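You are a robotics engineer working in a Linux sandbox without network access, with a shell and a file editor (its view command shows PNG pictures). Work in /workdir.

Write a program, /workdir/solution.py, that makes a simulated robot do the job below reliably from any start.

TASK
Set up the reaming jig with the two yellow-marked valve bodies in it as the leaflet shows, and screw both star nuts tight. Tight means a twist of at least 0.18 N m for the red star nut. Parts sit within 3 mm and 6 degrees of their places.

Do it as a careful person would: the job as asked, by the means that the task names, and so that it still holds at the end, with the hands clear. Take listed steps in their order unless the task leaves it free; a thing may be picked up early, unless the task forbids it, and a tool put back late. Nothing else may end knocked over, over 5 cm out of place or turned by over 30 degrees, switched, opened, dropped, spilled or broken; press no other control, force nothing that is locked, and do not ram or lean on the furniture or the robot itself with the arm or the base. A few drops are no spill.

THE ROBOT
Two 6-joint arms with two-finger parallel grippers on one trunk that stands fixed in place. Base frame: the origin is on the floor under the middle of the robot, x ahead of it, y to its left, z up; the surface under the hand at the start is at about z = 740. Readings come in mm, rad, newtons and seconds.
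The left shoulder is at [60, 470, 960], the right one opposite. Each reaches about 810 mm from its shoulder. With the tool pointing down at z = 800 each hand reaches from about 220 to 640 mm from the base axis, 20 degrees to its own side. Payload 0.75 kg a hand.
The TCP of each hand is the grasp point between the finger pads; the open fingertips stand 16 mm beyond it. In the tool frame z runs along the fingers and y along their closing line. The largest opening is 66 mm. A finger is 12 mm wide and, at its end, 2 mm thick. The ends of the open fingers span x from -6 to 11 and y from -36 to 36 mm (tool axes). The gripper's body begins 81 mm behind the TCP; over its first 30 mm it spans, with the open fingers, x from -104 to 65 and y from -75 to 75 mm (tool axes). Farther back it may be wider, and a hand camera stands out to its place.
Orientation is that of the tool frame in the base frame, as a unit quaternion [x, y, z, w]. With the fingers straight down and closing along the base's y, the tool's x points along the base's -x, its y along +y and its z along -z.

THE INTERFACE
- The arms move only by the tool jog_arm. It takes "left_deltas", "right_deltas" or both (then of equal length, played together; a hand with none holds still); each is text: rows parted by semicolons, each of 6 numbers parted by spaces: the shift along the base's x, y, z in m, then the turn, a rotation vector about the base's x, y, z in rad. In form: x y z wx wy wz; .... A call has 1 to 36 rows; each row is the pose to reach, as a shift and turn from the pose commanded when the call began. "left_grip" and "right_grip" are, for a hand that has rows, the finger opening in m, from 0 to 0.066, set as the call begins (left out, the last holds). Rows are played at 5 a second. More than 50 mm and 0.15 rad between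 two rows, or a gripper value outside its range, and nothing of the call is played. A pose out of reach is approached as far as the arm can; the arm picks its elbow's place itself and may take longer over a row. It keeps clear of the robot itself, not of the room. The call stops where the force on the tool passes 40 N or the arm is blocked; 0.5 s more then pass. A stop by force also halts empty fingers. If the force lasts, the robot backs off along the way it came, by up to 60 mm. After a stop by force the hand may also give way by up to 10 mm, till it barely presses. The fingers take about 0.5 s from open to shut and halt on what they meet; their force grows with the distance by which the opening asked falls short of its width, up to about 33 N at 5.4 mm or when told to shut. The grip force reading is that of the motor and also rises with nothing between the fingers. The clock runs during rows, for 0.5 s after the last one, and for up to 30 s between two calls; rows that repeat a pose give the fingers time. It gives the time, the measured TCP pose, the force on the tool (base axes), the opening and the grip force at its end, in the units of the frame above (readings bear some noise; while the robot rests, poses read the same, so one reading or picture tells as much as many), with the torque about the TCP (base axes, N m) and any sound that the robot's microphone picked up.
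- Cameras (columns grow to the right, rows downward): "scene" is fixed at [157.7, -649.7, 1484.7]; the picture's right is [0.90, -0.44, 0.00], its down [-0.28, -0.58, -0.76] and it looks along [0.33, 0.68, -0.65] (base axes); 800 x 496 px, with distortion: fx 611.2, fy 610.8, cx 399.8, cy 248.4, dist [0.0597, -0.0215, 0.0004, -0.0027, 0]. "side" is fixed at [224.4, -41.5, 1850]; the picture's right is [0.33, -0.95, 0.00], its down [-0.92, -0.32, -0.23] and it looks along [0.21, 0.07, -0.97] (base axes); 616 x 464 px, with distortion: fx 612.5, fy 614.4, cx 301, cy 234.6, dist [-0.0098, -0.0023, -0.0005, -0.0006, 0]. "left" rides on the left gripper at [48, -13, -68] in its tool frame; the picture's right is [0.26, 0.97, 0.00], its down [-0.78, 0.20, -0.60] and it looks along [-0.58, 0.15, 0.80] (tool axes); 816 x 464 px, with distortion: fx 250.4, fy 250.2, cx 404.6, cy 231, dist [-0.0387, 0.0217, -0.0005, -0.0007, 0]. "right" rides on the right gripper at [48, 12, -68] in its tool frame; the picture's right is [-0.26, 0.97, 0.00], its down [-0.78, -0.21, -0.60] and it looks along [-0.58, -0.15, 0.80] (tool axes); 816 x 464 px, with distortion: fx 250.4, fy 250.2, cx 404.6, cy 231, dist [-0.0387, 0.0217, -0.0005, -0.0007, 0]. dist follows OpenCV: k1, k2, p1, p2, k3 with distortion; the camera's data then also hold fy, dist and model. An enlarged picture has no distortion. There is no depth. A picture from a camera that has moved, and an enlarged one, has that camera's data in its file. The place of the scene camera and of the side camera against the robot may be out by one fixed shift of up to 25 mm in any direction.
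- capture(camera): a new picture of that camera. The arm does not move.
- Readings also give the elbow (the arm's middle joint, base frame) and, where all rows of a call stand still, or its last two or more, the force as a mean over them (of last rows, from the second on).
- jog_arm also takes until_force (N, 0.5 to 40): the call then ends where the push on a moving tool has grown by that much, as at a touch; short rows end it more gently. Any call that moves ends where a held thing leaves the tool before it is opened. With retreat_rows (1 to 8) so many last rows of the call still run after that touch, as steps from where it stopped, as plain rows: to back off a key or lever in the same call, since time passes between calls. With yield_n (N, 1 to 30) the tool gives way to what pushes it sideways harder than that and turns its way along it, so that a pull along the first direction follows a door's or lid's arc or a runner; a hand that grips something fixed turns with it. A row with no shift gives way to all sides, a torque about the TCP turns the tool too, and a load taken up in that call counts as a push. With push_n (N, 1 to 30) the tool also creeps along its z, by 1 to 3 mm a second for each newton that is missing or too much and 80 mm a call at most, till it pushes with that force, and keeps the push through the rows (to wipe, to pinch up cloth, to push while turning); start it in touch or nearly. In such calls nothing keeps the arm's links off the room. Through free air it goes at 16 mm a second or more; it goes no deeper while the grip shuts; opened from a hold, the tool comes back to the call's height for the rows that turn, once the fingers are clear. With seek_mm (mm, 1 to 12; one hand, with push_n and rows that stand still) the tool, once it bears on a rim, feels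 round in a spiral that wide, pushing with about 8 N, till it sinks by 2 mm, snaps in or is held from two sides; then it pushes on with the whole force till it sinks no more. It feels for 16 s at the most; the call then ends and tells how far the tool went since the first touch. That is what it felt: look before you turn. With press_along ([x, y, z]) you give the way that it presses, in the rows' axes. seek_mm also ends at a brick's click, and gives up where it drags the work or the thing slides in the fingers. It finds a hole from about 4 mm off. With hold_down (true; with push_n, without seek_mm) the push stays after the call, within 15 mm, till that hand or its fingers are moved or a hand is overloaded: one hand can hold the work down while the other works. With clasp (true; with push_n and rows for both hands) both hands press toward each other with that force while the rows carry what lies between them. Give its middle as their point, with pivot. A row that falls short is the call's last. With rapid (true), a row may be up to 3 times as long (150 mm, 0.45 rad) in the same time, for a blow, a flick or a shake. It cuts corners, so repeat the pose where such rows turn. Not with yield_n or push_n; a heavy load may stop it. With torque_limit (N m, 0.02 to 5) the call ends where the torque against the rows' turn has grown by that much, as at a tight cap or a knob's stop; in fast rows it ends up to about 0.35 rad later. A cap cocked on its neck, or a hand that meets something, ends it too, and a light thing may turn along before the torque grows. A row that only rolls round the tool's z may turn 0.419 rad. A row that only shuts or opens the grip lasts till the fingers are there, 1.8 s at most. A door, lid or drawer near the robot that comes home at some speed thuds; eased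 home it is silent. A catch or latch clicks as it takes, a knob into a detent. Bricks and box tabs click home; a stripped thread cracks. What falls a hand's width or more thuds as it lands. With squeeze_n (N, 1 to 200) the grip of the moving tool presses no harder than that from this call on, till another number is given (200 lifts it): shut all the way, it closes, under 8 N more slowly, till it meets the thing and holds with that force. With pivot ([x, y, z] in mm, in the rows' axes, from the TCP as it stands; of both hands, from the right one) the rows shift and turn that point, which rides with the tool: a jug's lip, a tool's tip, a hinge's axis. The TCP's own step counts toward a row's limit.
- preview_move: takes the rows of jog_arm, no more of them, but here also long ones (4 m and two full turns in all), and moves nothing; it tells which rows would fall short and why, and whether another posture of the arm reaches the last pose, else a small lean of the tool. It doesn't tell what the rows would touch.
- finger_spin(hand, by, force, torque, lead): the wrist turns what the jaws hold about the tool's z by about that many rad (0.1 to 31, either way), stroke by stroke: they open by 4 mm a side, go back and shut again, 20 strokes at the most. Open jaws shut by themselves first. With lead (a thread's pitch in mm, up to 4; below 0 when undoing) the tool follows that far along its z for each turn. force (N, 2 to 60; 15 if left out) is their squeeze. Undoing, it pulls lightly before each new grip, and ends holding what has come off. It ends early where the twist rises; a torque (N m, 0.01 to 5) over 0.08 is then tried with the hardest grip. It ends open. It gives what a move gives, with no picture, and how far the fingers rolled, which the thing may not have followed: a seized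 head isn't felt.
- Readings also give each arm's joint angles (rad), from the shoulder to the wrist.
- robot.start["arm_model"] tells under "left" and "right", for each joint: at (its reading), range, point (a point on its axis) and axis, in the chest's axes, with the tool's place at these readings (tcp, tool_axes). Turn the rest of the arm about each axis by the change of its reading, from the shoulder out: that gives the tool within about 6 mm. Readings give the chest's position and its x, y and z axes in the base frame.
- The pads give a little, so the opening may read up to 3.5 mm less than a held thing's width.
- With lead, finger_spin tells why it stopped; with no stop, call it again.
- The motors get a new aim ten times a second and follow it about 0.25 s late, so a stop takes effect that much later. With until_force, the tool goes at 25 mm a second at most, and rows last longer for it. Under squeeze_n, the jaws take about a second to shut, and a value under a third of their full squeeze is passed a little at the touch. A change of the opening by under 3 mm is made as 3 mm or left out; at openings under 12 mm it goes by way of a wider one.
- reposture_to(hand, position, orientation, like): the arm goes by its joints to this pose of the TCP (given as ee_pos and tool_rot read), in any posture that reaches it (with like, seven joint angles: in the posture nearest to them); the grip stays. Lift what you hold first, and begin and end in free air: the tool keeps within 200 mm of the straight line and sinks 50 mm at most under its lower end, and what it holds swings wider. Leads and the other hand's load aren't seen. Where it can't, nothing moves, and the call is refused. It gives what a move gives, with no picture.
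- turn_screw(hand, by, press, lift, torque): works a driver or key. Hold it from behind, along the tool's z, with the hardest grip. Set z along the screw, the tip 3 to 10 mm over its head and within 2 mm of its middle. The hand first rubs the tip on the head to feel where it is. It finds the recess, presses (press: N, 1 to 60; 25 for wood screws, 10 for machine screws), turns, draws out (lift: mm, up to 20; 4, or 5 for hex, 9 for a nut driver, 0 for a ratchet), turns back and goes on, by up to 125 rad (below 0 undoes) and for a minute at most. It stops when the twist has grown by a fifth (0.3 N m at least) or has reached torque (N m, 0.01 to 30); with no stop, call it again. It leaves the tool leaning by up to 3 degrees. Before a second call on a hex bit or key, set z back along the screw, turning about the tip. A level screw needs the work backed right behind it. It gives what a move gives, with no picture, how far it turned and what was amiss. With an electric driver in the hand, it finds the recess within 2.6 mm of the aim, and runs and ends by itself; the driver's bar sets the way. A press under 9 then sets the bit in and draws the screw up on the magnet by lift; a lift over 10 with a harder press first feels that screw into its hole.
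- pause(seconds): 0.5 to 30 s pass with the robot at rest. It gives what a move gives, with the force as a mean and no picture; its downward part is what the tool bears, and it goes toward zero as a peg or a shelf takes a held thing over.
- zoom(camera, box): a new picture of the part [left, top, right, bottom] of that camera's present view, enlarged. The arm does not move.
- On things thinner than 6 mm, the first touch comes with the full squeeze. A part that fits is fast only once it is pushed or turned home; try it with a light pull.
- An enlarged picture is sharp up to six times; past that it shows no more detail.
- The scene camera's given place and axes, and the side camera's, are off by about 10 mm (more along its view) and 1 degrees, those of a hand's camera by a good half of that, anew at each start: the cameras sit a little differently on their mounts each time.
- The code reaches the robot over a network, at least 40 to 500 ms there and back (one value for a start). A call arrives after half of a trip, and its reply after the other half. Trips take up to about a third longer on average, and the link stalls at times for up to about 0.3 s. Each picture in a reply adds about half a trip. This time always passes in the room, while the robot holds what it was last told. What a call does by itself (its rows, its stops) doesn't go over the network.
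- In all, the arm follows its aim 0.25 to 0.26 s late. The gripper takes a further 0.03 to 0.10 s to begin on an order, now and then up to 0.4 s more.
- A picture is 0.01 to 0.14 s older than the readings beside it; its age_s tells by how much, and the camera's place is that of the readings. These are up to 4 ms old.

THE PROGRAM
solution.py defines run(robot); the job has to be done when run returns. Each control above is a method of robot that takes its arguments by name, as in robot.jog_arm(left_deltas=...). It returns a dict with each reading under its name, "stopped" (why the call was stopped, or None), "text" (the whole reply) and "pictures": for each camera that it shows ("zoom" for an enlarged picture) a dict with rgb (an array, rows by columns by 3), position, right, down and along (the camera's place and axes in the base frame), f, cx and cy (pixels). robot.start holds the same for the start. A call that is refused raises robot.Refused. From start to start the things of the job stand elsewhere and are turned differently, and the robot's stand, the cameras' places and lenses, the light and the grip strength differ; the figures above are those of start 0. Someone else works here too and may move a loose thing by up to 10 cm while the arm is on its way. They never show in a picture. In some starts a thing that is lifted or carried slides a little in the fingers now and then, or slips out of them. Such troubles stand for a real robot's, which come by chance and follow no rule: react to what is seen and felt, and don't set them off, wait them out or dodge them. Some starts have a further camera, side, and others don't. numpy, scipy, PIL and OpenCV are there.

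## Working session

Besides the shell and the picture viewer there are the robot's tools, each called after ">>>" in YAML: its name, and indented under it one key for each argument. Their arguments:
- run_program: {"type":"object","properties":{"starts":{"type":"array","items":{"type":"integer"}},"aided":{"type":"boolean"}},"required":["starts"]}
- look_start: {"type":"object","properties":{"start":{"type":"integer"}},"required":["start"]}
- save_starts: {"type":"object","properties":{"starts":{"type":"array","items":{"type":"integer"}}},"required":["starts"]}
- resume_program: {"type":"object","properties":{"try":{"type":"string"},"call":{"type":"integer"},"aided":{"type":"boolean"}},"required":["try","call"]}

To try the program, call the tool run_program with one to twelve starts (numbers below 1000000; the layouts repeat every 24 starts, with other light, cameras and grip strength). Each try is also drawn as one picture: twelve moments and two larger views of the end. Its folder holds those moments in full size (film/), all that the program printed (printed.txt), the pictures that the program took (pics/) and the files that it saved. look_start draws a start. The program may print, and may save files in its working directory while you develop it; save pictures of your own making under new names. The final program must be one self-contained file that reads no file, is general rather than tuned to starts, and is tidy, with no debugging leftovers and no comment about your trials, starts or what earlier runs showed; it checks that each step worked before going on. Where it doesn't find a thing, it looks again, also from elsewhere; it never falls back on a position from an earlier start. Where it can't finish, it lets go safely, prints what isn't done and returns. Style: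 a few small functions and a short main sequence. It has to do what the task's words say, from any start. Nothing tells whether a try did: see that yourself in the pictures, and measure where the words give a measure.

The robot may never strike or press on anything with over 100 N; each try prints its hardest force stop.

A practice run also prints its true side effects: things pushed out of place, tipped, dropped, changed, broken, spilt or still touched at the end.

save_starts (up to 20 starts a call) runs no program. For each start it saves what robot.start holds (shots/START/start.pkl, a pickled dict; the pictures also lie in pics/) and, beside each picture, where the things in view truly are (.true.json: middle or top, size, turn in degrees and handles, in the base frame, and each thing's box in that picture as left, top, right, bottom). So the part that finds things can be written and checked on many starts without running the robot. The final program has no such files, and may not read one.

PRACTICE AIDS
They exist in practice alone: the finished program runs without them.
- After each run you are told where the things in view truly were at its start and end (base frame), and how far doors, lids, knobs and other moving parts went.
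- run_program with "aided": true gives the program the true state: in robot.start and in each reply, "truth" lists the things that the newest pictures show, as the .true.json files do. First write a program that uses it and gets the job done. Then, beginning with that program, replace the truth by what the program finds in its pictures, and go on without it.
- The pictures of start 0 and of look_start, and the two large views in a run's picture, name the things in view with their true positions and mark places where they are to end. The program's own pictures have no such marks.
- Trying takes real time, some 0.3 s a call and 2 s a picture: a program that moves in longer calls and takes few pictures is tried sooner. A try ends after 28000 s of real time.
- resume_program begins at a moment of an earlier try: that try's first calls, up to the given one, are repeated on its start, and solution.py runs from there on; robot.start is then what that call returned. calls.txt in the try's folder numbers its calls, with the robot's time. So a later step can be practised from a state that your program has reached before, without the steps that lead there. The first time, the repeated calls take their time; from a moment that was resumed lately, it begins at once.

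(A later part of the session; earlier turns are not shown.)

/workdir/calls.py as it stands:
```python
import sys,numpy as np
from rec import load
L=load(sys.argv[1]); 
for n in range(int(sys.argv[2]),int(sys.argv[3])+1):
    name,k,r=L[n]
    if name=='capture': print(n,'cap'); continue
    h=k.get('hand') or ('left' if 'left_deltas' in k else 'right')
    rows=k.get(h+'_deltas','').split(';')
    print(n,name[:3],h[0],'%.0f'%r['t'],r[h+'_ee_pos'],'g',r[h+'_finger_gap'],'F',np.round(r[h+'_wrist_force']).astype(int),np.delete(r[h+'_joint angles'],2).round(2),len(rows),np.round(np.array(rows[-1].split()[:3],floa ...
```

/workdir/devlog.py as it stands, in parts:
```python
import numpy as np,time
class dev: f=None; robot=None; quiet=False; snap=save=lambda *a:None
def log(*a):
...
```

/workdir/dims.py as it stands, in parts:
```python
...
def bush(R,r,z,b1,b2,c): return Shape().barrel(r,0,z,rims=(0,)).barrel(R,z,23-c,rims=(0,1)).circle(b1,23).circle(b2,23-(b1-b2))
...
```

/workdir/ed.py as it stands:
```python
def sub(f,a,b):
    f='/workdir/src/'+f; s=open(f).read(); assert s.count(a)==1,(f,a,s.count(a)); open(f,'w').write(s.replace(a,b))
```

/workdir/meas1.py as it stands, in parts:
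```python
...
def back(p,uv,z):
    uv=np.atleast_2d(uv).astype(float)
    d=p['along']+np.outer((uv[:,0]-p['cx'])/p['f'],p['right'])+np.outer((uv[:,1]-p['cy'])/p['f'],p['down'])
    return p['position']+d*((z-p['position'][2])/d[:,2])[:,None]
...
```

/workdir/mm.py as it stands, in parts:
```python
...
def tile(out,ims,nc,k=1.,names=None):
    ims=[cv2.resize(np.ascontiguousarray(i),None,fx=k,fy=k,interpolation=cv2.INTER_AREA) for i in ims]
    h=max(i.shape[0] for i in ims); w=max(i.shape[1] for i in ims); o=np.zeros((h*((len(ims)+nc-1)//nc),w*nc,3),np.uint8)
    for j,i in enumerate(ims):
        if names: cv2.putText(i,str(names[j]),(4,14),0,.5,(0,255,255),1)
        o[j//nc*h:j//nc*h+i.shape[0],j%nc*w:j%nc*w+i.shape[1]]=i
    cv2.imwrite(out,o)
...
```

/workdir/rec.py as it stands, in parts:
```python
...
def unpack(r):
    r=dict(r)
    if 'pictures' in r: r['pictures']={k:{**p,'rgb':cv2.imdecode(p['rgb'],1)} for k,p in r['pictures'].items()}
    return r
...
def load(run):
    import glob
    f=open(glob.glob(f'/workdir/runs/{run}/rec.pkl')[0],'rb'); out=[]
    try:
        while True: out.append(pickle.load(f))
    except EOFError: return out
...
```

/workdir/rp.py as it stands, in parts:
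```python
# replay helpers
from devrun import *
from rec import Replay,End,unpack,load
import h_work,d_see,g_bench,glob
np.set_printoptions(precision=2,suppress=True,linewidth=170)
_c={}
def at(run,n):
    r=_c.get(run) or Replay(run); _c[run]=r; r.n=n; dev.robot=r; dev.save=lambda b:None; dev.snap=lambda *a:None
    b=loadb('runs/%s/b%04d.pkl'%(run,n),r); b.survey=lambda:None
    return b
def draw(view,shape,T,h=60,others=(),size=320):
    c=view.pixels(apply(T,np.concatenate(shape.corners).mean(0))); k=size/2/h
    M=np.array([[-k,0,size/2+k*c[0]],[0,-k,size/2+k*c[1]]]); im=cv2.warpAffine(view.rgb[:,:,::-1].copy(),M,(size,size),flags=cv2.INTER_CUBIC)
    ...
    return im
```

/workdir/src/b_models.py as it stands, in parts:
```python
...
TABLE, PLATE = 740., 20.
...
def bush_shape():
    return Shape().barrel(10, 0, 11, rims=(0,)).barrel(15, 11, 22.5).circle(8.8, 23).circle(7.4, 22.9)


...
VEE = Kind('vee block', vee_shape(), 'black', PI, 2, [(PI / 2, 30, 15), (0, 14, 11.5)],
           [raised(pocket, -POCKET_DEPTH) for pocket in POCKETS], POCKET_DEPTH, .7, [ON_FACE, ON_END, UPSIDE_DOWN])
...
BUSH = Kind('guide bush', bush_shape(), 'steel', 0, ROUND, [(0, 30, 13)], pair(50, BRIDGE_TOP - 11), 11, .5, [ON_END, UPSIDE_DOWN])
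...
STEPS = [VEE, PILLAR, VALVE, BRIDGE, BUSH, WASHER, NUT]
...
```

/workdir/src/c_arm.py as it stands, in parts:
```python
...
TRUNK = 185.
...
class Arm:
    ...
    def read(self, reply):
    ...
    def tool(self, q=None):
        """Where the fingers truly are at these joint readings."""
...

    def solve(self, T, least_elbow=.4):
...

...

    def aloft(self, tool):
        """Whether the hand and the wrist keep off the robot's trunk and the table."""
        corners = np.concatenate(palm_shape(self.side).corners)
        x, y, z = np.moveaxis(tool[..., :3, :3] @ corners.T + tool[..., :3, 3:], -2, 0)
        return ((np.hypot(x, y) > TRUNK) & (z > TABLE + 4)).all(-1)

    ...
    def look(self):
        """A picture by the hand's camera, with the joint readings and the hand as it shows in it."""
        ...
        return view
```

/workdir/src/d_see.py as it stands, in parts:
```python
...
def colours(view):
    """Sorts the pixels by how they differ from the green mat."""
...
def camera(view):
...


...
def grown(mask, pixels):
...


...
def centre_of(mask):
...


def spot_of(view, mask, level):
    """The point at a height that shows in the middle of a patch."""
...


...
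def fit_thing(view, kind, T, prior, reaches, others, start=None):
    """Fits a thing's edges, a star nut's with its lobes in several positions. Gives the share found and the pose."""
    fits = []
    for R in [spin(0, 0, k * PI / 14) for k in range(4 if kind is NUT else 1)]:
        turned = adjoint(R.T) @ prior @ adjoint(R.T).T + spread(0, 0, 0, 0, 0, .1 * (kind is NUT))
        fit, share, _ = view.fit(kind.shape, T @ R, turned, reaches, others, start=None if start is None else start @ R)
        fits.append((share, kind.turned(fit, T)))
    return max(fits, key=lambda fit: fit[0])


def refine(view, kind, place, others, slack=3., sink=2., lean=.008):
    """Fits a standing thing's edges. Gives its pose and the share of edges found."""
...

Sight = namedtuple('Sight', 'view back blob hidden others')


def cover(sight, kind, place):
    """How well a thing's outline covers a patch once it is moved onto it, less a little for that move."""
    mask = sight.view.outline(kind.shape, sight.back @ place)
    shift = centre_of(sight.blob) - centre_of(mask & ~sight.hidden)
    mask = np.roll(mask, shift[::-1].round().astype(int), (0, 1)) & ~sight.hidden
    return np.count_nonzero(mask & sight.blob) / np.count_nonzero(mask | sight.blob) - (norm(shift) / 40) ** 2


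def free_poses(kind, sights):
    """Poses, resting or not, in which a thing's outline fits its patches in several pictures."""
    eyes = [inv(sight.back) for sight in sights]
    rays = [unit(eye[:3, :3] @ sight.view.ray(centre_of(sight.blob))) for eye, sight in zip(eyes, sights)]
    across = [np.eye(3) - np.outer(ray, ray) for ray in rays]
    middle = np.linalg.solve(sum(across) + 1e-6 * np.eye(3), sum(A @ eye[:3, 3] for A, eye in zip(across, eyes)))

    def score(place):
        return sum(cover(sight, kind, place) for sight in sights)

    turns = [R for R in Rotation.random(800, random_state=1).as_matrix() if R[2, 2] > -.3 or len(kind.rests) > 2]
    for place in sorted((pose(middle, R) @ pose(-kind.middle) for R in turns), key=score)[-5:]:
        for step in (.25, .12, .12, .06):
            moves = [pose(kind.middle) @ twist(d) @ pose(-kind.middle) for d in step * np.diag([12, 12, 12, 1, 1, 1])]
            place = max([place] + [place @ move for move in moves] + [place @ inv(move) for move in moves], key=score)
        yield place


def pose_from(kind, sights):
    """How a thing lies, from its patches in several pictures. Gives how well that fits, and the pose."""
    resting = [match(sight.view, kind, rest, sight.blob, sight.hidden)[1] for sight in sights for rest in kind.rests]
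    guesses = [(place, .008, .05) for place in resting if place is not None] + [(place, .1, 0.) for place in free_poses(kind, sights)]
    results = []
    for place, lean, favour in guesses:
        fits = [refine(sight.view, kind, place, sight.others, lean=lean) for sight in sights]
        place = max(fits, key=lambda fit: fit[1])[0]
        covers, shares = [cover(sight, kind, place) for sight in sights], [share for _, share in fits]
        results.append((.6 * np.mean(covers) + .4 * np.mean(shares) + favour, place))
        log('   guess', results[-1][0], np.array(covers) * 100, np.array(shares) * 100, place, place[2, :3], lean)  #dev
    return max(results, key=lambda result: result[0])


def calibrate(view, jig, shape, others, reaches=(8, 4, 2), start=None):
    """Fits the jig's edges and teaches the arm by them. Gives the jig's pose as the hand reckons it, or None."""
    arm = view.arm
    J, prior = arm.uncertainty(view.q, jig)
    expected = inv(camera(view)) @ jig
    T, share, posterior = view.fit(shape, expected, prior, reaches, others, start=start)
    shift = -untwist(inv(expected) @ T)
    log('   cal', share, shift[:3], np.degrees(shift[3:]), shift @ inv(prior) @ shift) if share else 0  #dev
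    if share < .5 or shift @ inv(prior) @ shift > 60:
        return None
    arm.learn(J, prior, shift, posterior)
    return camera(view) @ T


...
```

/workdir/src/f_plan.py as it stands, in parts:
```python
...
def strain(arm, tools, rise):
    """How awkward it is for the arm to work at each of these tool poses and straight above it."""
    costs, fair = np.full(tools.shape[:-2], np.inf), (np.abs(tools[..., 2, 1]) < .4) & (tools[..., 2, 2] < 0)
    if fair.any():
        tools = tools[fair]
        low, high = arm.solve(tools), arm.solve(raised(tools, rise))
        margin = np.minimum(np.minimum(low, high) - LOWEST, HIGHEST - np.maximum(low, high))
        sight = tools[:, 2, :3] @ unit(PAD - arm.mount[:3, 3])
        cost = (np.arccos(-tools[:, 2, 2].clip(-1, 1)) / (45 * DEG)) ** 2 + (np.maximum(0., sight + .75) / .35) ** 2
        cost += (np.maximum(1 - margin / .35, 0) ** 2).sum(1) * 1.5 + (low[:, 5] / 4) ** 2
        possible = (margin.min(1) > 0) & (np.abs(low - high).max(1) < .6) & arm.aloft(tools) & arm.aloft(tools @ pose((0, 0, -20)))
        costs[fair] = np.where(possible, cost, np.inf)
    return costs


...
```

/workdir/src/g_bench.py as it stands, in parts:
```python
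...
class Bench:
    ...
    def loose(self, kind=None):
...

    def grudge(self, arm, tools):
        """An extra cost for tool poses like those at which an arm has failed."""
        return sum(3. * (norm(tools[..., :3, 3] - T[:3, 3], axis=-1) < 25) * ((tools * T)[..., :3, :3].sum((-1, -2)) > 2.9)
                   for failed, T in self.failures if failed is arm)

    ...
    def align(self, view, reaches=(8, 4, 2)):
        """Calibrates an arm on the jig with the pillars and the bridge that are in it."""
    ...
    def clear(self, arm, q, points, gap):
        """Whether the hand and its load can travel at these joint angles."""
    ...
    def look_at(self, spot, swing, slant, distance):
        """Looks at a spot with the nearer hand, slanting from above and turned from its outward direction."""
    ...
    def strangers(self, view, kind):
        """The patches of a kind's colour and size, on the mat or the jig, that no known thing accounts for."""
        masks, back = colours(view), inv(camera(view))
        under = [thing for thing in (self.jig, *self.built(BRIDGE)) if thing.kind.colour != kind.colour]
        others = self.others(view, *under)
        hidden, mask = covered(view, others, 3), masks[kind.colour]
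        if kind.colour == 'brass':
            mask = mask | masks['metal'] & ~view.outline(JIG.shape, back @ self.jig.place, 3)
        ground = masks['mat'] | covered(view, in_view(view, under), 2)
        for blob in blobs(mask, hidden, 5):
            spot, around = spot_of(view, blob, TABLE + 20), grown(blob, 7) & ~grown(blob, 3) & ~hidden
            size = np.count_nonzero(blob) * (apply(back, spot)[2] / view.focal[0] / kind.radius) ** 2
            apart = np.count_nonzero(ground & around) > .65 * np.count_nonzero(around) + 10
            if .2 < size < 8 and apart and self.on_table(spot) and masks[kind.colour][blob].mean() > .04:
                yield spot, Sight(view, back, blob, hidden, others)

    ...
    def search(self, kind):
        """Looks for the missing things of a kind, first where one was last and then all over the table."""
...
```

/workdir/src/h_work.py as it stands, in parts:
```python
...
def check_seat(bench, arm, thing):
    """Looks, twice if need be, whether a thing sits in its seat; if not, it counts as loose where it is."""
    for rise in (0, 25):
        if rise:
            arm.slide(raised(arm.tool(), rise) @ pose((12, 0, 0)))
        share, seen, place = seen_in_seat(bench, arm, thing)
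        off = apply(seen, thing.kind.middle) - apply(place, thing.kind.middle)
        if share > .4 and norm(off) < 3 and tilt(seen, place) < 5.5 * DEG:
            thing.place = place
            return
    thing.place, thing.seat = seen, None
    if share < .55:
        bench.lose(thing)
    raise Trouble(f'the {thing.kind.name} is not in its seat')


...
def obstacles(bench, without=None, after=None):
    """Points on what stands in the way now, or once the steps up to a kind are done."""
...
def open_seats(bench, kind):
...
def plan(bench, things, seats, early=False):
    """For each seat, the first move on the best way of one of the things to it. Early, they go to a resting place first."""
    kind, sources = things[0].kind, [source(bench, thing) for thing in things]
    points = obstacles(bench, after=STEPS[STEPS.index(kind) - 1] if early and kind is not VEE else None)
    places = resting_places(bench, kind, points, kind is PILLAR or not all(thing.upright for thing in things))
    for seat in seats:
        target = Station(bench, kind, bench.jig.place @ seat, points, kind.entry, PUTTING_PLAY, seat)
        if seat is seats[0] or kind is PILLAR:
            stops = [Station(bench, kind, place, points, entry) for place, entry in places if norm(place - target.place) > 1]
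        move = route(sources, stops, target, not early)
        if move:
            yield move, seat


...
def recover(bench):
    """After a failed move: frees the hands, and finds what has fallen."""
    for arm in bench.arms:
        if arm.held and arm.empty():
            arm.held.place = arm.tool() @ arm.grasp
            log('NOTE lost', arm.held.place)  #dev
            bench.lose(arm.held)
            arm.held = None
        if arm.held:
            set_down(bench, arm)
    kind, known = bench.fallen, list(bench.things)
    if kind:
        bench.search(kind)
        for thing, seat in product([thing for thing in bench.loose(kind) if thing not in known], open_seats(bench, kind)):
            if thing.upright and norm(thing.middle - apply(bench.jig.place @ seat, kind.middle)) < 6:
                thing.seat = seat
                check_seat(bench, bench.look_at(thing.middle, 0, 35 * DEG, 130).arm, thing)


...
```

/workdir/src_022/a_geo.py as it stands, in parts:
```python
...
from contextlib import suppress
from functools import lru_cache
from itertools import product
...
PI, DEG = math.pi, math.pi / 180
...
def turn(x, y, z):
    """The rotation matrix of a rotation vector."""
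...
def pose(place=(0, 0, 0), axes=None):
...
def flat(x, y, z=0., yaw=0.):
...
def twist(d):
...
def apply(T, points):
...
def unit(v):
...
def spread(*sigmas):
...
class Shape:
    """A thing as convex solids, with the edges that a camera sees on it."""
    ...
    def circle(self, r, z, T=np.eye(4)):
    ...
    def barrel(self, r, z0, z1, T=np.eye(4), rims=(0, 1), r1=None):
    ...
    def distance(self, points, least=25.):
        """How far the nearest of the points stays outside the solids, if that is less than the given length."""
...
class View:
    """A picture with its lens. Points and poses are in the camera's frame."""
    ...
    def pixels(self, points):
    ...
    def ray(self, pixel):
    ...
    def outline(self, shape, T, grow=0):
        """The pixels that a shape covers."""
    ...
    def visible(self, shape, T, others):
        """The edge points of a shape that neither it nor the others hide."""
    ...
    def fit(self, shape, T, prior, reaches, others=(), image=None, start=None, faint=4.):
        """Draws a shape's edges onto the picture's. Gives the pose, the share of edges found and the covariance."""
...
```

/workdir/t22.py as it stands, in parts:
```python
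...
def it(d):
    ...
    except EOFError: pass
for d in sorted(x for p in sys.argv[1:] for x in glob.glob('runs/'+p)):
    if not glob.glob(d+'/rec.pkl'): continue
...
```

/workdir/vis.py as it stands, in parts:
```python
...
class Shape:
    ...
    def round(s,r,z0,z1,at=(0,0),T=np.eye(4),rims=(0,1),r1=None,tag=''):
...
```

View /workdir/view/a.png

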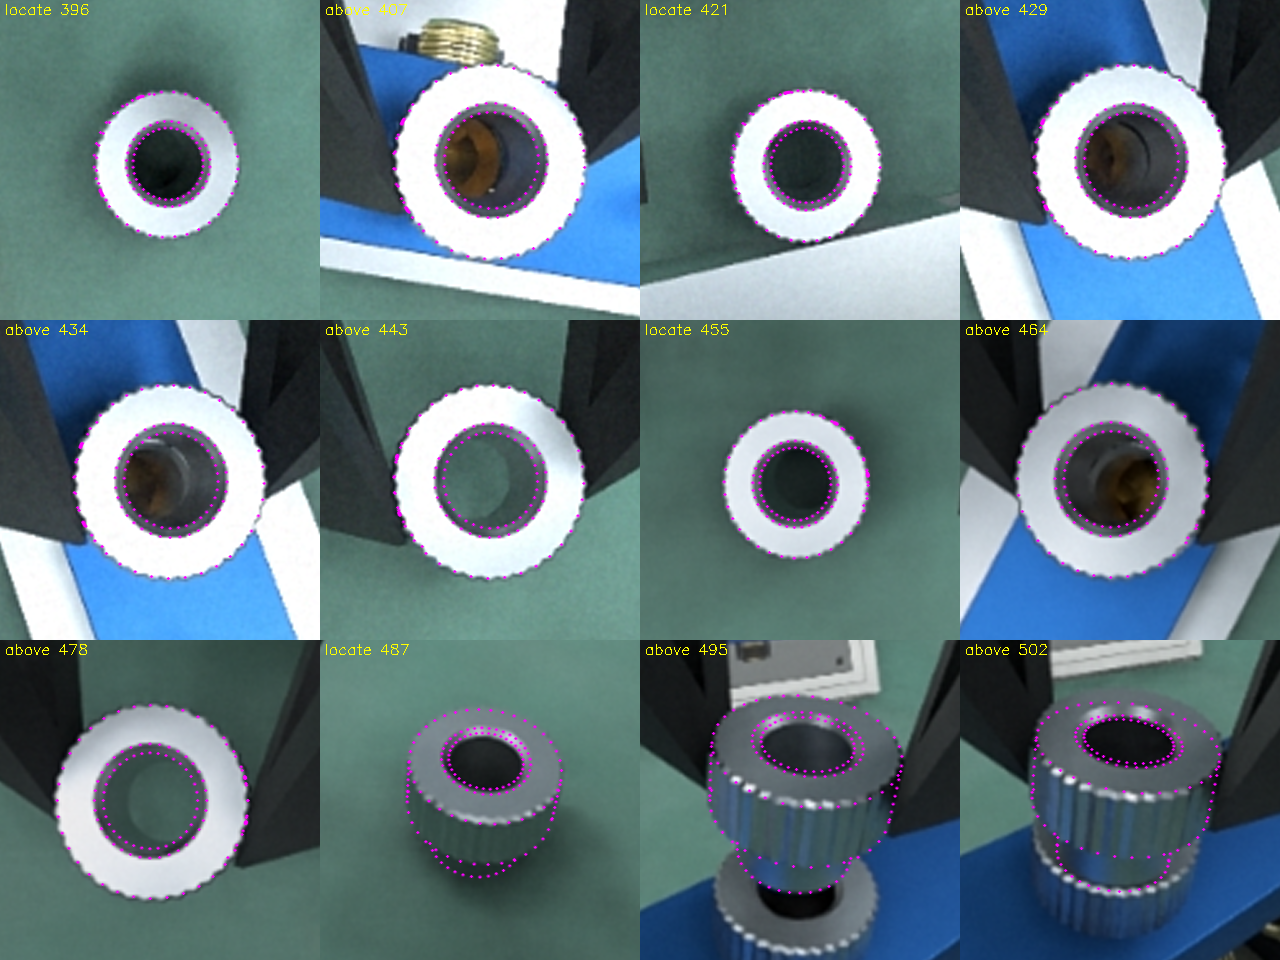

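```bash
cd /workdir && python - <<'E'
from ed import sub
sub('b_models.py',"    return Shape().barrel(10, 0, 11, rims=(0,)).barrel(15, 11, 22.5).circle(8.8, 23).circle(7.4, 22.9)",
"""    bush = Shape().barrel(10, 0, 11).barrel(14.7, 11, 22.4, rims=(0,))
    return bush.circle(14.35, 22.9).circle(8.45, 23).circle(7.15, 22.4).circle(7.3, 0)""")
E
cat > t26.py <<'E'
from rp import *
import collections
D=sum((pickle.load(open(f,'rb')) for f in glob.glob('fits_*.pkl')),[])
R=collections.defaultdict(list); rng=np.random.default_rng(0)
for tag,run,n,v,kind,T,oth,eye in D:
    if kind is BUSH and tag=='locate' and (run[-1]=='1' and n>398 or n>525): continue
    v.tones=cv2.GaussianBlur(np.sqrt(v.rgb.astype(np.float32)+8)*16,(0,0),.6)
    others=[]
    for f,P in oth: s=Shape(); s.faces=f; others.append((s,P))
    prior=spread(2,2,2,.02,.02,.1)
    row=[]
    for faint in (4,2.5,1.5):
        row.append(v.fit(kind.shape,T,prior,(5,3,2),others,faint=faint)[1])
    for faint in (4,2.5,1.5):
        row.append(max(v.fit(kind.shape,T@flat(*d,0,.5),prior,(5,3,2),others,faint=faint)[1] for d in ((12,8),(-12,-8),(35,0),(0,-35))))
    R[kind.name,tag].append(row)
for k,r in sorted(R.items()):
    r=np.array(r); print(k,len(r),'true min',r[:,:3].min(0),'med',np.median(r[:,:3],0),'decoy max',r[:,3:].max(0))
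E
python t26.py
```

```text
('bridge plate', 'above') 2 true min [0.91 0.92 0.94] med [0.94 0.95 0.96] decoy max [0.08 0.08 0.11]
('bridge plate', 'locate') 2 true min [0.88 0.9  0.9 ] med [0.92 0.93 0.93] decoy max [0.09 0.1  0.11]
('bridge plate', 'seat') 2 true min [0.95 0.97 0.97] med [0.97 0.98 0.98] decoy max [0.09 0.12 0.17]
('guide bush', 'above') 12 true min [0.54 0.56 0.6 ] med [0.89 0.92 0.96] decoy max [0.34 0.41 0.45]
('guide bush', 'locate') 9 true min [0.5  0.66 0.73] med [0.74 0.77 0.84] decoy max [0.19 0.26 0.35]
('guide bush', 'seat') 2 true min [0.88 0.88 0.88] med [0.94 0.94 0.94] decoy max [0.27 0.35 0.45]
('guide pillar', 'above') 6 true min [0.67 0.73 0.82] med [0.77 0.87 0.92] decoy max [0.62 0.67 0.68]
('guide pillar', 'locate') 5 true min [0.68 0.78 0.91] med [0.69 0.83 0.94] decoy max [0.21 0.33 0.4 ]
('guide pillar', 'seat') 4 true min [0.84 0.91 0.93] med [0.91 0.94 0.96] decoy max [0.41 0.48 0.56]
('valve body', 'above') 4 true min [0.72 0.76 0.78] med [0.8  0.84 0.87] decoy max [0.35 0.4  0.45]
('valve body', 'locate') 5 true min [0.68 0.74 0.77] med [0.68 0.77 0.82] decoy max [0.33 0.38 0.49]
('valve body', 'seat') 4 true min [0.68 0.76 0.79] med [0.76 0.81 0.85] decoy max [0.41 0.47 0.55]
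('vee block', 'above') 16 true min [0.8  0.84 0.89] med [0.86 0.91 0.94] decoy max [0.33 0.42 0.6 ]
('vee block', 'locate') 14 true min [0.76 0.84 0.88] med [0.88 0.92 0.96] decoy max [0.15 0.2  0.36]
('vee block', 'seat') 12 true min [0.72 0.81 0.89] med [0.88 0.93 0.95] decoy max [0.31 0.34 0.5 ]
```

```bash
cd /workdir && cat > t27.py <<'E'
from rp import *
from t22 import it
E
sed -i 's/^for d in sorted(x for p in sys.argv\[1:\]/for d in sorted(x for p in (sys.argv[1:] if __name__=="__main__" else [])/' t22.py
cat >> t27.py <<'E'
out=[]
for d in sorted(glob.glob('runs/02[349]_*')):
    got={}
    for k,(name,a,r) in enumerate(it(d)):
        if name=='capture' and a['camera'] not in got:
            v=View(unpack(r)['pictures'][a['camera']]); t=cv2.blur(v.tones,(3,1)); g=np.sqrt((np.diff(t,axis=0)**2).mean(2))
            got[a['camera']]=np.median(g[colours(v)['mat'][1:]])
        if len(got)==2: break
    out.append('%s:%.1f/%.1f'%(d[14:],got['left'],got['right']))
print(' '.join(out))
E
python t27.py
```

```text
48:0.7/0.4 49:0.4/0.5 50:0.4/0.5 52:0.5/0.4 54:0.4/0.5 57:0.5/0.6 58:0.5/0.7 59:0.4/0.6 61:0.4/0.7 62:0.4/0.5 63:0.5/0.5 64:0.3/0.4 65:0.7/0.4 66:0.4/0.4 67:0.4/0.5 68:0.4/0.5 69:0.7/0.8 70:0.8/0.8 71:0.4/0.3 1:0.4/0.7 4:0.4/0.6
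```

```bash
cd /workdir && awk '$1>=349 && $1<=362' runs/029_start1/log.txt | grep -v " cal \|guess" | cut -c1-230; python calls.py 029_start1 350 363
```

```text
 349   622 NOTE examined 2 0.76 <311.8 112.8 760.5 y32.9 t0.1> [0.0 0.0 -1.0] 
 349   622 MOVE guide bush <347.2 -332.4 738.9 y-0.0 t0.0> relay <260.0 0.0 740.0 y0.0 t0.0> right 30 2.62 <350.5 -331.5 767.9 y-165.0 t0.0> <261.7 2.9 769.0 y-120.0 t0.0>
 355   643   locate <347.2 -332.4 738.9 y-0.0 t0.0> <349.1 -335.5 738.0 y0.0 t0.2> 0.62
 358   647    settle [0.7 0.6 0.3]
 359   649   gripped 28.10 30 [0.8 -0.7 0.7]
 360   651 TROUBLE no free way
350 jog l 635 [272.1, 470.7, 1017.3] g 65.8 F [3 0 1] [ 0.   -0.48  2.17 -0.    1.45  0.  ] 20 [-72.6 293.3 138.1] 
351 jog l 636 [271.0, 471.0, 1018.9] g 65.8 F [ 1  1 -1] [-0.   -0.48  2.17  0.    1.46  0.  ] 3 [ 3.2 -1.2  4.3] 
352 rep r 637 [320.8, -489.9, 1019.7] g 36.2 F [1 0 2] [-0.06 -0.33  2.05 -0.03  1.39 -0.11] 1 [] 
353 jog r 641 [372.3, -334.2, 838.7] g 60.2 F [1 0 2] [ 0.42  0.19  2.13 -0.02  0.79  0.12] 16 [  51.5  157.3 -182. ] 
354 jog r 643 [372.4, -333.9, 803.4] g 60.2 F [ 0 -1  2] [ 0.42  0.28  2.15 -0.03  0.68  0.1 ] 4 [ -0.1  -0.5 -36.5] 
355 cap
356 jog r 645 [374.3, -336.8, 781.7] g 44.4 F [1 0 2] [ 0.41  0.34  2.16 -0.03  0.61  0.1 ] 3 [  2.5  -4.6 -21.2] 
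357 jog r 646 [374.9, -337.4, 766.7] g 44.4 F [1 1 2] [ 0.41  0.39  2.16 -0.04  0.56  0.11] 3 [ -0.9   1.9 -14.5] 
358 jog r 647 [373.5, -337.2, 765.9] g 44.4 F [1 1 2] [ 0.41  0.39  2.17 -0.04  0.56  0.11] 2 [-0.8  0.7 -0.8] 
359 jog r 649 [373.3, -336.1, 765.5] g 28.1 F [-1  0  4] [ 0.41  0.39  2.17 -0.03  0.56  0.1 ] 4 [0. 0. 0.] 
360 jog r 651 [374.1, -335.7, 788.3] g 28.1 F [ 1  0 -4] [ 0.42  0.32  2.16 -0.03  0.62  0.11] 4 [ 8.3  1.2 32.3] 
361 jog r 656 [367.7, -66.8, 810.8] g 28.1 F [-4 -5  1] [ 0.92  0.69  1.37 -0.02  1.05 -0.05] 17 [-11.5 271.1  20. ] 
362 jog r 657 [369.9, -68.6, 780.4] g 28.1 F [0 1 2] [ 0.92  0.75  1.38 -0.02  0.98 -0.06] 4 [  1.8  -4.6 -35. ] 
363 cap
```

```bash
cd /workdir && python - <<'E'
from ed import sub
sub('c_arm.py','def aloft(self, tool):','def aloft(self, tool, margin=0.):')
sub('c_arm.py','(np.hypot(x, y) > TRUNK)','(np.hypot(x, y) > TRUNK + margin)')
sub('f_plan.py','arm.aloft(tools) & arm.aloft(tools @ pose((0, 0, -20)))','arm.aloft(tools, 15) & arm.aloft(tools @ pose((0, 0, -20)), 5)')
sub('d_see.py',"start=None if start is None else start @ R)","start=None if start is None else start @ R, faint=2.5)")
sub('h_work.py','''        if share > .4 and norm(off) < 3 and''','''        # Nothing can sit lower than its seat: that much of the offset is an error of distance.
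        off -= min(off[2], 0) * sight / sight[2]
        if share > .45 and norm(off) < 3 and''')
sub('h_work.py','''        off = apply(seen, thing.kind.middle) - apply(place, thing.kind.middle)
''','''        off = apply(seen, thing.kind.middle) - apply(place, thing.kind.middle)
        sight = apply(place, thing.kind.middle) - apply(arm.tool(), arm.mount[:3, 3])
''')
sub('h_work.py','''    kind, known = bench.fallen, list(bench.things)
    if kind:
        bench.search(kind)
        for thing, seat in product([thing for thing in bench.loose(kind) if thing not in known], open_seats(bench, kind)):
            if thing.upright and norm(thing.middle - apply(bench.jig.place @ seat, kind.middle)) < 6:
                thing.seat = seat
                check_seat(bench, bench.look_at(thing.middle, 0, 35 * DEG, 130).arm, thing)
''','''    if bench.fallen:
        bench.search(bench.fallen)


def accept_seated(bench, kind):
    """Counts as built in what has come to sit in a seat by itself."""
    for thing, seat in product(bench.loose(kind), open_seats(bench, kind)):
        if thing.upright and norm(thing.middle - apply(bench.jig.place @ seat, kind.middle)) < 7:
            with suppress(Trouble):
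                arm = bench.look_at(thing.middle, 0, 35 * DEG, 140).arm
                thing.seat = seat
                check_seat(bench, arm, thing)
''')
sub('h_work.py','''    bench.search(kind)
    seats = open_seats(bench, kind)
    things = sorted(bench.loose(kind), key=lambda thing: thing.doubt)[:len(seats)]
''','''    bench.search(kind)
    accept_seated(bench, kind)
    seats = open_seats(bench, kind)
    things = sorted(bench.loose(kind), key=lambda thing: thing.doubt)[:len(seats)]
    things = [thing for thing in things if bench.on_jig(thing.middle)][:1] or things
''')
sub('g_bench.py','''    def grudge(self''','''    def on_jig(self, point):
        return (np.abs(apply(inv(self.jig.place), point))[:2] < (150, 50)).all()

    def grudge(self''')
sub('h_work.py',"    points = obstacles(bench, after=STEPS[STEPS.index(kind) - 1] if early and kind is not VEE else None)",
"    points = obstacles(bench, things[0] if len(things) == 1 else None, STEPS[STEPS.index(kind) - 1] if early and kind is not VEE else None)")
s=open('src/d_see.py').read()
a=s.index("def cover("); b=s.index("def calibrate(")
s=s[:a]+'''def cover(sight, kind, place):
    """How well a thing's outline covers a patch once it is moved onto it, less a little for that move."""
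    mask = sight.view.outline(kind.shape, sight.back @ place)
    shift = centre_of(sight.blob) - centre_of(mask & ~sight.hidden)
    mask = np.roll(mask, shift[::-1].round().astype(int), (0, 1)) & ~sight.hidden
    # Steel mirrors the mat, so its patch may leave out parts of it.
    whole = np.count_nonzero(sight.blob) + (.4 if kind.colour == 'steel' else 1) * np.count_nonzero(mask & ~sight.blob)
    return np.count_nonzero(mask & sight.blob) / whole - (norm(shift) / 40) ** 2


def guess_poses(kind, sights):
    """Poses in which a thing's outline fits its patches in several pictures, and whether it rests on the table in them."""
    eyes = [inv(sight.back) for sight in sights]
    rays = [unit(eye[:3, :3] @ sight.view.ray(centre_of(sight.blob))) for eye, sight in zip(eyes, sights)]
    across = [np.eye(3) - np.outer(ray, ray) for ray in rays]
    middle = np.linalg.solve(sum(across) + 1e-6 * np.eye(3), sum(A @ eye[:3, 3] for A, eye in zip(across, eyes)))

    def score(place):
        return sum(cover(sight, kind, place) for sight in sights)

    for rest in kind.rests:
        spot = np.mean([spot_of(sight.view, sight.blob, TABLE + apply(rest, kind.middle)[2]) for sight in sights], 0)
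        yaws = np.arange(0, (kind.period if abs(rest[2, 2]) > .9 else 2 * PI) + .01, PI / 12)
        for place in sorted((flat(*spot[:2], TABLE, yaw) @ rest for yaw in yaws), key=score)[-4:]:
            yield place, True
    turns = [R for R in Rotation.random(800, random_state=1).as_matrix() if R[2, 2] > -.3 or len(kind.rests) > 2]
    for place in sorted((pose(middle, R) @ pose(-kind.middle) for R in turns), key=score)[-5:]:
        for step in (.25, .12, .12, .06):
            moves = [pose(kind.middle) @ twist(d) @ pose(-kind.middle) for d in step * np.diag([12, 12, 12, 1, 1, 1])]
            place = max([place] + [place @ move for move in moves] + [place @ inv(move) for move in moves], key=score)
        yield place, False


def pose_from(kind, sights):
    """How a thing lies, from its patches in several pictures. Gives how well that fits, and the pose."""
    results = []
    for place, resting in guess_poses(kind, sights):
        fits = [refine(sight.view, kind, place, sight.others, 5., lean=.008 if resting else .1) for sight in sights]
        place = max(fits, key=lambda fit: fit[1])[0]
        shares = [refine(sight.view, kind, place, sight.others, 2.)[1] for sight in sights]
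        covers = [cover(sight, kind, place) for sight in sights]
        results.append((np.mean(covers + shares) + .05 * resting, place))
        dev.guesses.append((results[-1][0], np.array(covers), np.array(shares), place, resting))  #dev
    return max(results, key=lambda result: result[0])


'''+s[b:]
open('src/d_see.py','w').write(s)
s=open('devlog.py').read().replace("class dev: f=None;","class dev: guesses=[]; f=None;"); open('devlog.py','w').write(s)
E
cat > t28.py <<'E'
# finder on recorded examines: t28.py run:bcall:cap,cap,cap:kind ...
from rp import *
from mm import tile
ims=[];names=[]; dev.quiet=True
for a in sys.argv[1:]:
    run,bn,caps,kn=a.split(':'); b=at(run,int(bn)); r=dev.robot; kind=globals()[kn]; sights=[]
    for n in map(int,caps.split(',')):
        name,k,rep=r.log[n]; arm=[x for x in b.arms if x.name==k['camera']][0]; arm.held=None
        arm.read(r.log[n-1][2]); r.n=n-1; view=arm.look(); b.align(view)
        b.things=[t for t in b.things if t.kind is not kind or t.seat is not None or norm(view.pixels(apply(inv(camera(view)),t.middle))-(406,174))>70]
        ss=[s for p,s in b.strangers(view,kind)]
        sights+=sorted(ss,key=lambda s:norm(centre_of(s.blob)-(406,200)))[:1]
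    dev.guesses.clear(); t0=time.time() if 0 else 0
    sc,P=pose_from(kind,sights)
    for g in sorted(dev.guesses,key=lambda g:-g[0])[:6]: print('%.2f'%g[0],g[1],g[2],apply(g[3],kind.middle),g[3][:3,2],g[4])
    print()
    for s in sights: ims.append(draw(s.view,kind.shape,s.back@P,40,s.others,240)); names.append('%.2f'%sc)
tile('view/a.png',ims,6,1.,names)
E
ls runs/029_start1/b* runs/029_start4/b* | xargs -n1 basename | tr '\n' ' '; ls runs/029_start1/s034*; time python t28.py 029_start1:382:395,398:BUSH 029_start1:338:346,349:BUSH 029_start4:517:524,527,530:BUSH
```

```text
b0032.pkl b0049.pkl b0075.pkl b0095.pkl b0119.pkl b0143.pkl b0164.pkl b0190.pkl b0219.pkl b0240.pkl b0259.pkl b0283.pkl b0306.pkl b0338.pkl b0360.pkl b0382.pkl b0401.pkl b0414.pkl b0427.pkl b0032.pkl b0061.pkl b0084.pkl b0107.pkl b0150.pkl b0198.pkl b0236.pkl b0290.pkl b0315.pkl b0336.pkl b0361.pkl b0392.pkl b0418.pkl b0439.pkl b0475.pkl b0506.pkl b0517.pkl b0533.pkl runs/029_start1/s0343_search.jpg
runs/029_start1/s0346_examine.jpg
runs/029_start1/s0349_examine.jpg
runs/029_start1/s0349_found.jpg
0.68 [0.65 0.89] [0.45 0.54] [340.07 -82.04 752.85] [-0.62  0.78 -0.  ] True
0.67 [0.71 0.87] [0.53 0.38] [342.58 -85.06 754.31] [ 0.91 -0.41 -0.  ] True
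0.66 [0.76 0.89] [0.49 0.49] [341.86 -88.69 759.39] [0.03 0.81 0.59] False
0.65 [0.72 0.87] [0.34 0.48] [343.22 -84.08 754.5 ] [-0.24  0.97 -0.  ] True
0.65 [0.72 0.88] [0.46 0.53] [342.32 -85.37 758.31] [-0.8  -0.49 -0.34] False
0.62 [0.66 0.89] [0.36 0.39] [342.34 -79.98 750.93] [0. 0. 1.] True

0.91 [0.77 0.78] [0.92 0.96] [311.99 113.87 750.43] [ 0.  0. -1.] True
0.74 [0.75 0.77] [0.57 0.67] [312.01 113.98 751.32] [-0. -0.  1.] True
0.68 [0.79 0.77] [0.43 0.54] [311.92 117.01 753.61] [ 0.51  0.86 -0.  ] True
0.67 [0.79 0.75] [0.51 0.41] [310.17 116.31 753.91] [-1.   -0.03  0.  ] True
0.66 [0.8  0.74] [0.47 0.43] [309.55 116.54 754.56] [-0.98 -0.18  0.  ] True
0.65 [0.81 0.81] [0.53 0.46] [310.56 115.77 747.98] [ 0.35 -0.57 -0.74] False

0.69 [0.84 0.88 0.85] [0.45 0.62 0.48] [401.69  39.5  760.74] [ 0.66 -0.04 -0.75] False
0.68 [0.85 0.8  0.82] [0.42 0.46 0.41] [406.89  36.82 753.8 ] [0.13 0.99 0.  ] True
0.67 [0.87 0.87 0.84] [0.52 0.55 0.4 ] [402.62  40.73 760.73] [ 0.52 -0.23 -0.82] False
0.67 [0.86 0.89 0.85] [0.42 0.58 0.41] [403.78  39.1  758.08] [ 0.62 -0.07 -0.78] False
0.66 [0.86 0.88 0.86] [0.45 0.51 0.43] [401.98  39.85 760.12] [ 0.67 -0.17 -0.72] False
0.66 [0.85 0.84 0.9 ] [0.43 0.52 0.45] [404.6   41.35 759.14] [-0.04 -0.73 -0.68] False

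real	0m21.700s
user	0m21.656s
sys	0m0.212s
```

View /workdir/view/a.png

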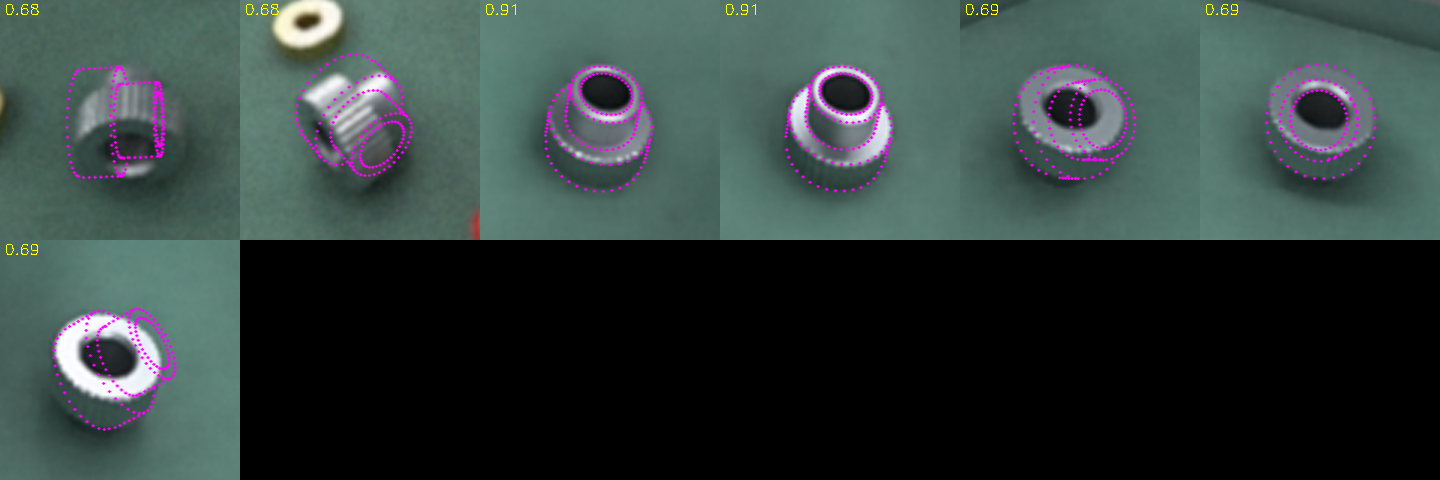

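```bash
cd /workdir && python - <<'E'
s=open('src/d_see.py').read()
a=s.index("Sight = namedtuple"); b=s.index("def calibrate(")
s=s[:a]+'''class Sight:
    """A patch in a picture that may be a thing, lying in whatever way."""

    def __init__(self, view, blob, hidden, others):
        self.view, self.blob, self.hidden, self.others, self.eye = view, blob, hidden, others, camera(view)

    @cached_property
    def edges(self):
        """For eight directions, how strong an edge runs that way through each pixel."""
        x, y = (cv2.Sobel(self.view.tones, cv2.CV_32F, *order) / 8 for order in ((1, 0), (0, 1)))
        power = np.array([((y * math.cos(a) - x * math.sin(a)) ** 2).mean(2) for a in np.arange(8) * PI / 8])
        return np.sqrt(power) * (power / (power + np.roll(power, 4, 0) + 1e-6)) ** 3 * ~self.hidden

    def trace(self, kind, place):
        """The directions, rows and columns of a thing's edges."""
        T = inv(self.eye) @ place
        points, ways = self.view.visible(kind.shape, T, ())
        uv = self.view.pixels(apply(T, points))
        du, dv = (self.view.pixels(apply(T, points + ways)) - uv).T
        return np.round(np.arctan2(dv, du) * 8 / PI).astype(int) % 8, *uv.round().astype(int).T[::-1]

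    def seek(self, kind, place):
        """Moves a thing's edges about over the picture's. Gives the best agreement and the pixel of its middle then."""
        k, v, u = (a[:, None, None] for a in self.trace(kind, place))
        steps, (width, height) = np.arange(-12, 13), self.view.size
        found = self.edges[k, (v + steps[:, None]).clip(0, height - 1), (u + steps).clip(0, width - 1)]
        scores = cv2.GaussianBlur((found / (found + 8)).sum(0) / (len(k) + 5), (0, 0), .7)
        _, best, _, shift = cv2.minMaxLoc(scores)
        return best, self.view.pixels(apply(inv(self.eye) @ place, kind.middle)) + shift - 12

    def explained(self, kind, place):
        """The share of the patch's edges that a thing's edges account for."""
        drawn, inside = np.zeros(self.edges.shape, bool), grown(self.blob, 3)
        drawn[self.trace(kind, place)] = True
        near = np.array([grown(drawn[k] | drawn[k - 1] | drawn[k - 7], 2)[inside] for k in range(8)])
        strength = self.edges[:, inside] ** 1.5
        return (strength * near).sum() / strength.sum()

    def cover(self, kind, place):
        """How well a thing's outline agrees with the patch. Steel mirrors the mat, so its patch may lack parts."""
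        mask = self.view.outline(kind.shape, inv(self.eye) @ place) & ~self.hidden
        lacking = (.4 if kind.colour == 'steel' else 1) * np.count_nonzero(mask & ~self.blob)
        return np.count_nonzero(mask & self.blob) / (np.count_nonzero(self.blob) + lacking)


def crossing(sights, pixels, level=None):
    """The point nearest to the rays through a pixel of each picture, at a given height or at any."""
    rays = [unit(sight.eye[:3, :3] @ sight.view.ray(pixel)) for sight, pixel in zip(sights, pixels)]
    weights = [np.eye(3) - np.outer(ray, ray) for ray in rays] + [spread(.001, .001, 100 if level else .001)]
    origins = [sight.eye[:3, 3] for sight in sights] + [np.array([0, 0, level or TABLE])]
    return np.linalg.solve(sum(weights), sum(W @ origin for W, origin in zip(weights, origins)))


def guess_poses(kind, sights, turns, resting):
    """Of these turns of a thing, the few that suit the pictures best, each at its best place."""
    guesses, centres = [], [centre_of(sight.blob) for sight in sights]
    for R in turns:
        level = TABLE - ((kind.corners - kind.middle) @ R[2]).min() if resting else None
        place = pose(crossing(sights, centres, level), R) @ pose(-kind.middle)
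        scores, pixels = zip(*(sight.seek(kind, place) for sight in sights))
        guesses.append((sum(scores), pose(crossing(sights, pixels, level), R) @ pose(-kind.middle)))
    return [(place, resting) for _, place in sorted(guesses, key=lambda guess: guess[0])[-(4 if resting else 8):]]


def pose_from(kind, sights):
    """How a thing lies, from its patches in several pictures. Gives how well that fits, and the pose."""
    guesses, results = guess_poses(kind, sights, Rotation.random(500, random_state=1).as_matrix(), False), []
    for rest in kind.rests:
        yaws = np.arange(0, (kind.period if abs(rest[2, 2]) > .9 else 2 * PI) + .01, PI / 18)
        guesses += guess_poses(kind, sights, [turn(0, 0, yaw) @ rest[:3, :3] for yaw in yaws], True)
    for place, resting in guesses:
        fits = [refine(sight.view, kind, place, sight.others, lean=.008 if resting else .1) for sight in sights]
        place = max(fits, key=lambda fit: fit[1])[0]
        fits = [refine(sight.view, kind, place, sight.others, 1.5) for sight in sights]
        merits = [(share, sight.explained(kind, seen), sight.cover(kind, seen)) for sight, (seen, share) in zip(sights, fits)]
        results.append((np.mean(merits) + .04 * resting, place))
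        dev.guesses.append((results[-1][0], np.mean(merits, 0), place, resting))  #dev
    return max(results, key=lambda result: result[0])


'''+s[b:]
open('src/d_see.py','w').write(s)
from ed import sub
sub('a_geo.py','from functools import lru_cache','from functools import cached_property, lru_cache')
sub('g_bench.py','Sight(view, back, blob, hidden, others)','Sight(view, blob, hidden, others)')
s=open('t28.py').read().replace("g[1],g[2],apply(g[3],kind.middle),g[3][:3,2],g[4])","g[1],apply(g[2],kind.middle),g[2][:3,2],g[3])").replace("s.back@P","inv(s.eye)@P").replace("[:6]: print","[:5]: print")
open('t28.py','w').write(s)
E
time python t28.py 029_start1:382:395,398:BUSH 029_start1:338:346,349:BUSH 029_start4:517:524,527,530:BUSH
```

```text
0.77 [0.69 0.72 0.78] [342.3  -84.37 752.99] [-0.74 -0.67  0.  ] True
0.77 [0.68 0.72 0.78] [342.32 -84.6  753.16] [-0.75 -0.66  0.  ] True
0.77 [0.68 0.72 0.78] [342.31 -84.77 753.3 ] [-0.75 -0.66  0.  ] True
0.74 [0.72 0.72 0.78] [341.88 -85.23 753.7 ] [-0.75 -0.66  0.02] False
0.73 [0.7  0.72 0.78] [342.38 -84.33 752.79] [-0.74 -0.67  0.01] False

0.92 [0.94 0.94 0.76] [311.96 113.77 750.33] [ 0.  0. -1.] True
0.88 [0.94 0.94 0.76] [311.95 113.53 749.82] [ 0.02  0.03 -1.  ] False
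0.88 [0.94 0.94 0.76] [311.94 113.53 749.98] [ 0.02  0.02 -1.  ] False
0.88 [0.94 0.94 0.76] [311.92 113.48 749.81] [ 0.01  0.02 -1.  ] False
0.88 [0.94 0.94 0.76] [312.03 113.89 750.2 ] [ 0.02  0.03 -1.  ] False

0.91 [0.82 0.96 0.83] [405.97  39.89 750.19] [-0. -0.  1.] True
0.88 [0.84 0.96 0.83] [406.61  39.92 749.75] [-0.04 -0.01  1.  ] False
0.87 [0.83 0.96 0.83] [405.19  38.74 750.45] [-0.    0.02  1.  ] False
0.87 [0.82 0.96 0.83] [405.18  38.58 750.27] [-0.01  0.02  1.  ] False
0.87 [0.82 0.96 0.83] [405.13  38.84 750.42] [0.   0.01 1.  ] False

real	0m12.402s
user	0m12.146s
sys	0m0.397s
```

>>> run_program:
  starts: [1,2]

```text
start 1: the program ran to its end; ended at 1708 s after 848 calls; force stops 1, the hardest at 40 N; side effects: none; picture: runs/030_start1/film.png
truly, at the start (base frame, mm): black vee block middle [293.0, 398.0, 753.0], turned 46.0 degrees; black vee block middle [277.0, 334.0, 753.0], turned 38.0 degrees; black vee block middle [395.0, 322.0, 753.0], turned -154.0 degrees; black vee block middle [572.0, 189.0, 753.0], turned 48.0 degrees; black vee block middle [583.0, 247.0, 753.0], turned 165.0 degrees; black vee block middle [544.0, 300.0, 753.0], turned -92.0 degrees; blue bridge plate middle [307.0, 146.0, 746.0], turned 107.0 degrees; yellow-marked valve body middle [591.0, 118.0, 765.0], turned 158.0 degrees; guide pillar middle [486.0, 402.0, 789.0], turned -114.0 degrees; knurled guide bush middle [371.0, -340.0, 751.0], turned -121.0 degrees; thick brass washer middle [325.0, -41.0, 744.0], turned -75.0 degrees; yellow-marked valve body middle [495.0, -199.0, 765.0], turned -69.0 degrees; guide pillar middle [465.0, 356.0, 789.0], turned -114.0 degrees; knurled guide bush middle [573.0, -258.0, 751.0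], turned 154.0 degrees; thick brass washer middle [268.0, -274.0, 744.0], turned -80.0 degrees; red star nut middle [399.0, -130.0, 750.0], turned 37.0 degrees
truly, at the end (base frame, mm): black vee block middle [470.0, 123.0, 766.0], turned 0.0 degrees; black vee block middle [443.0, 151.0, 766.0], turned -90.0 degrees; black vee block middle [470.0, 77.0, 766.0], turned -180.0 degrees; black vee block middle [470.0, 177.0, 766.0], turned -180.0 degrees; black vee block middle [443.0, 51.0, 766.0], turned 90.0 degrees; black vee block middle [470.0, 23.0, 766.0], turned -180.0 degrees; blue bridge plate middle [470.0, 100.0, 829.0], turned 90.0 degrees; yellow-marked valve body middle [458.0, 151.0, 798.0], turned -90.0 degrees; guide pillar middle [470.0, -32.0, 791.0], turned -36.0 degrees; knurled guide bush middle [470.0, 50.0, 835.0], turned 118.0 degrees; thick brass washer middle [471.0, -2.0, 839.0], turned -122.0 degrees; yellow-marked valve body middle [458.0, 51.0, 798.0], turned -90.0 degrees; guide pillar middle [470.0, 232.0, 791.0], turned 174.0 degrees; knurled guide bush middle [470.0, 150.0, 836.0], turned -136.0 degrees; thick brass washer middle [470.0, 202.0, 839.0], turned 171.0 degrees; red star nut middle [470.0, 202.0, 853.0], turned 78.0 degrees

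start 2: the program ran to its end; ended at 1005 s after 504 calls; force stops 0; side effects: none; picture: runs/030_start2/film.png
truly, at the start (base frame, mm): black vee block middle [407.0, 309.0, 753.0], turned -144.0 degrees; black vee block middle [408.0, 178.0, 753.0], turned 175.0 degrees; black vee block middle [621.0, 234.0, 753.0], turned -79.0 degrees; black vee block middle [626.0, 166.0, 753.0], turned 52.0 degrees; black vee block middle [325.0, 189.0, 753.0], turned 52.0 degrees; black vee block middle [358.0, 385.0, 753.0], turned 12.0 degrees; blue bridge plate middle [395.0, -37.0, 746.0], turned -75.0 degrees; yellow-marked valve body middle [633.0, 37.0, 765.0], turned 159.0 degrees; guide pillar middle [535.0, 361.0, 789.0], turned -98.0 degrees; knurled guide bush middle [568.0, -153.0, 751.0], turned 133.0 degrees; thick brass washer middle [549.0, -412.0, 744.0], turned -97.0 degrees; yellow-marked valve body middle [477.0, -297.0, 765.0], turned 11.0 degrees; guide pillar middle [528.0, 312.0, 789.0], turned -98.0 degrees; knurled guide bush middle [376.0, -226.0, 751.0], turned 166.0 degrees; thick brass washer middle [607.0, -57.0, 744.0], turned -131.0 degrees; red star nut middle [300.0, 23.0, 750.0], turned 115.0 degrees
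truly, at the end (base frame, mm): black vee block middle [520.0, 127.0, 766.0], turned -180.0 degrees; black vee block middle [520.0, -27.0, 766.0], turned 180.0 degrees; black vee block middle [520.0, 27.0, 766.0], turned 180.0 degrees; black vee block middle [493.0, 100.0, 766.0], turned 90.0 degrees; black vee block middle [493.0, 0.0, 766.0], turned 90.0 degrees; black vee block middle [520.0, 73.0, 766.0], turned -180.0 degrees; blue bridge plate middle [520.0, 50.0, 830.0], turned -90.0 degrees; yellow-marked valve body middle [508.0, 0.0, 798.0], turned -90.0 degrees; guide pillar middle [520.0, -82.0, 792.0], turned -112.0 degrees; knurled guide bush middle [520.0, 0.0, 836.0], turned 126.0 degrees; thick brass washer middle [519.0, 152.0, 839.0], turned -30.0 degrees; yellow-marked valve body middle [508.0, 100.0, 798.0], turned -90.0 degrees; guide pillar middle [520.0, 182.0, 792.0], turned -165.0 degrees; knurled guide bush middle [519.0, 100.0, 836.0], turned -156.0 degrees; thick brass washer middle [607.0, -57.0, 744.0], turned -131.0 degrees; red star nut middle [300.0, 23.0, 750.0], turned 115.0 degrees
```

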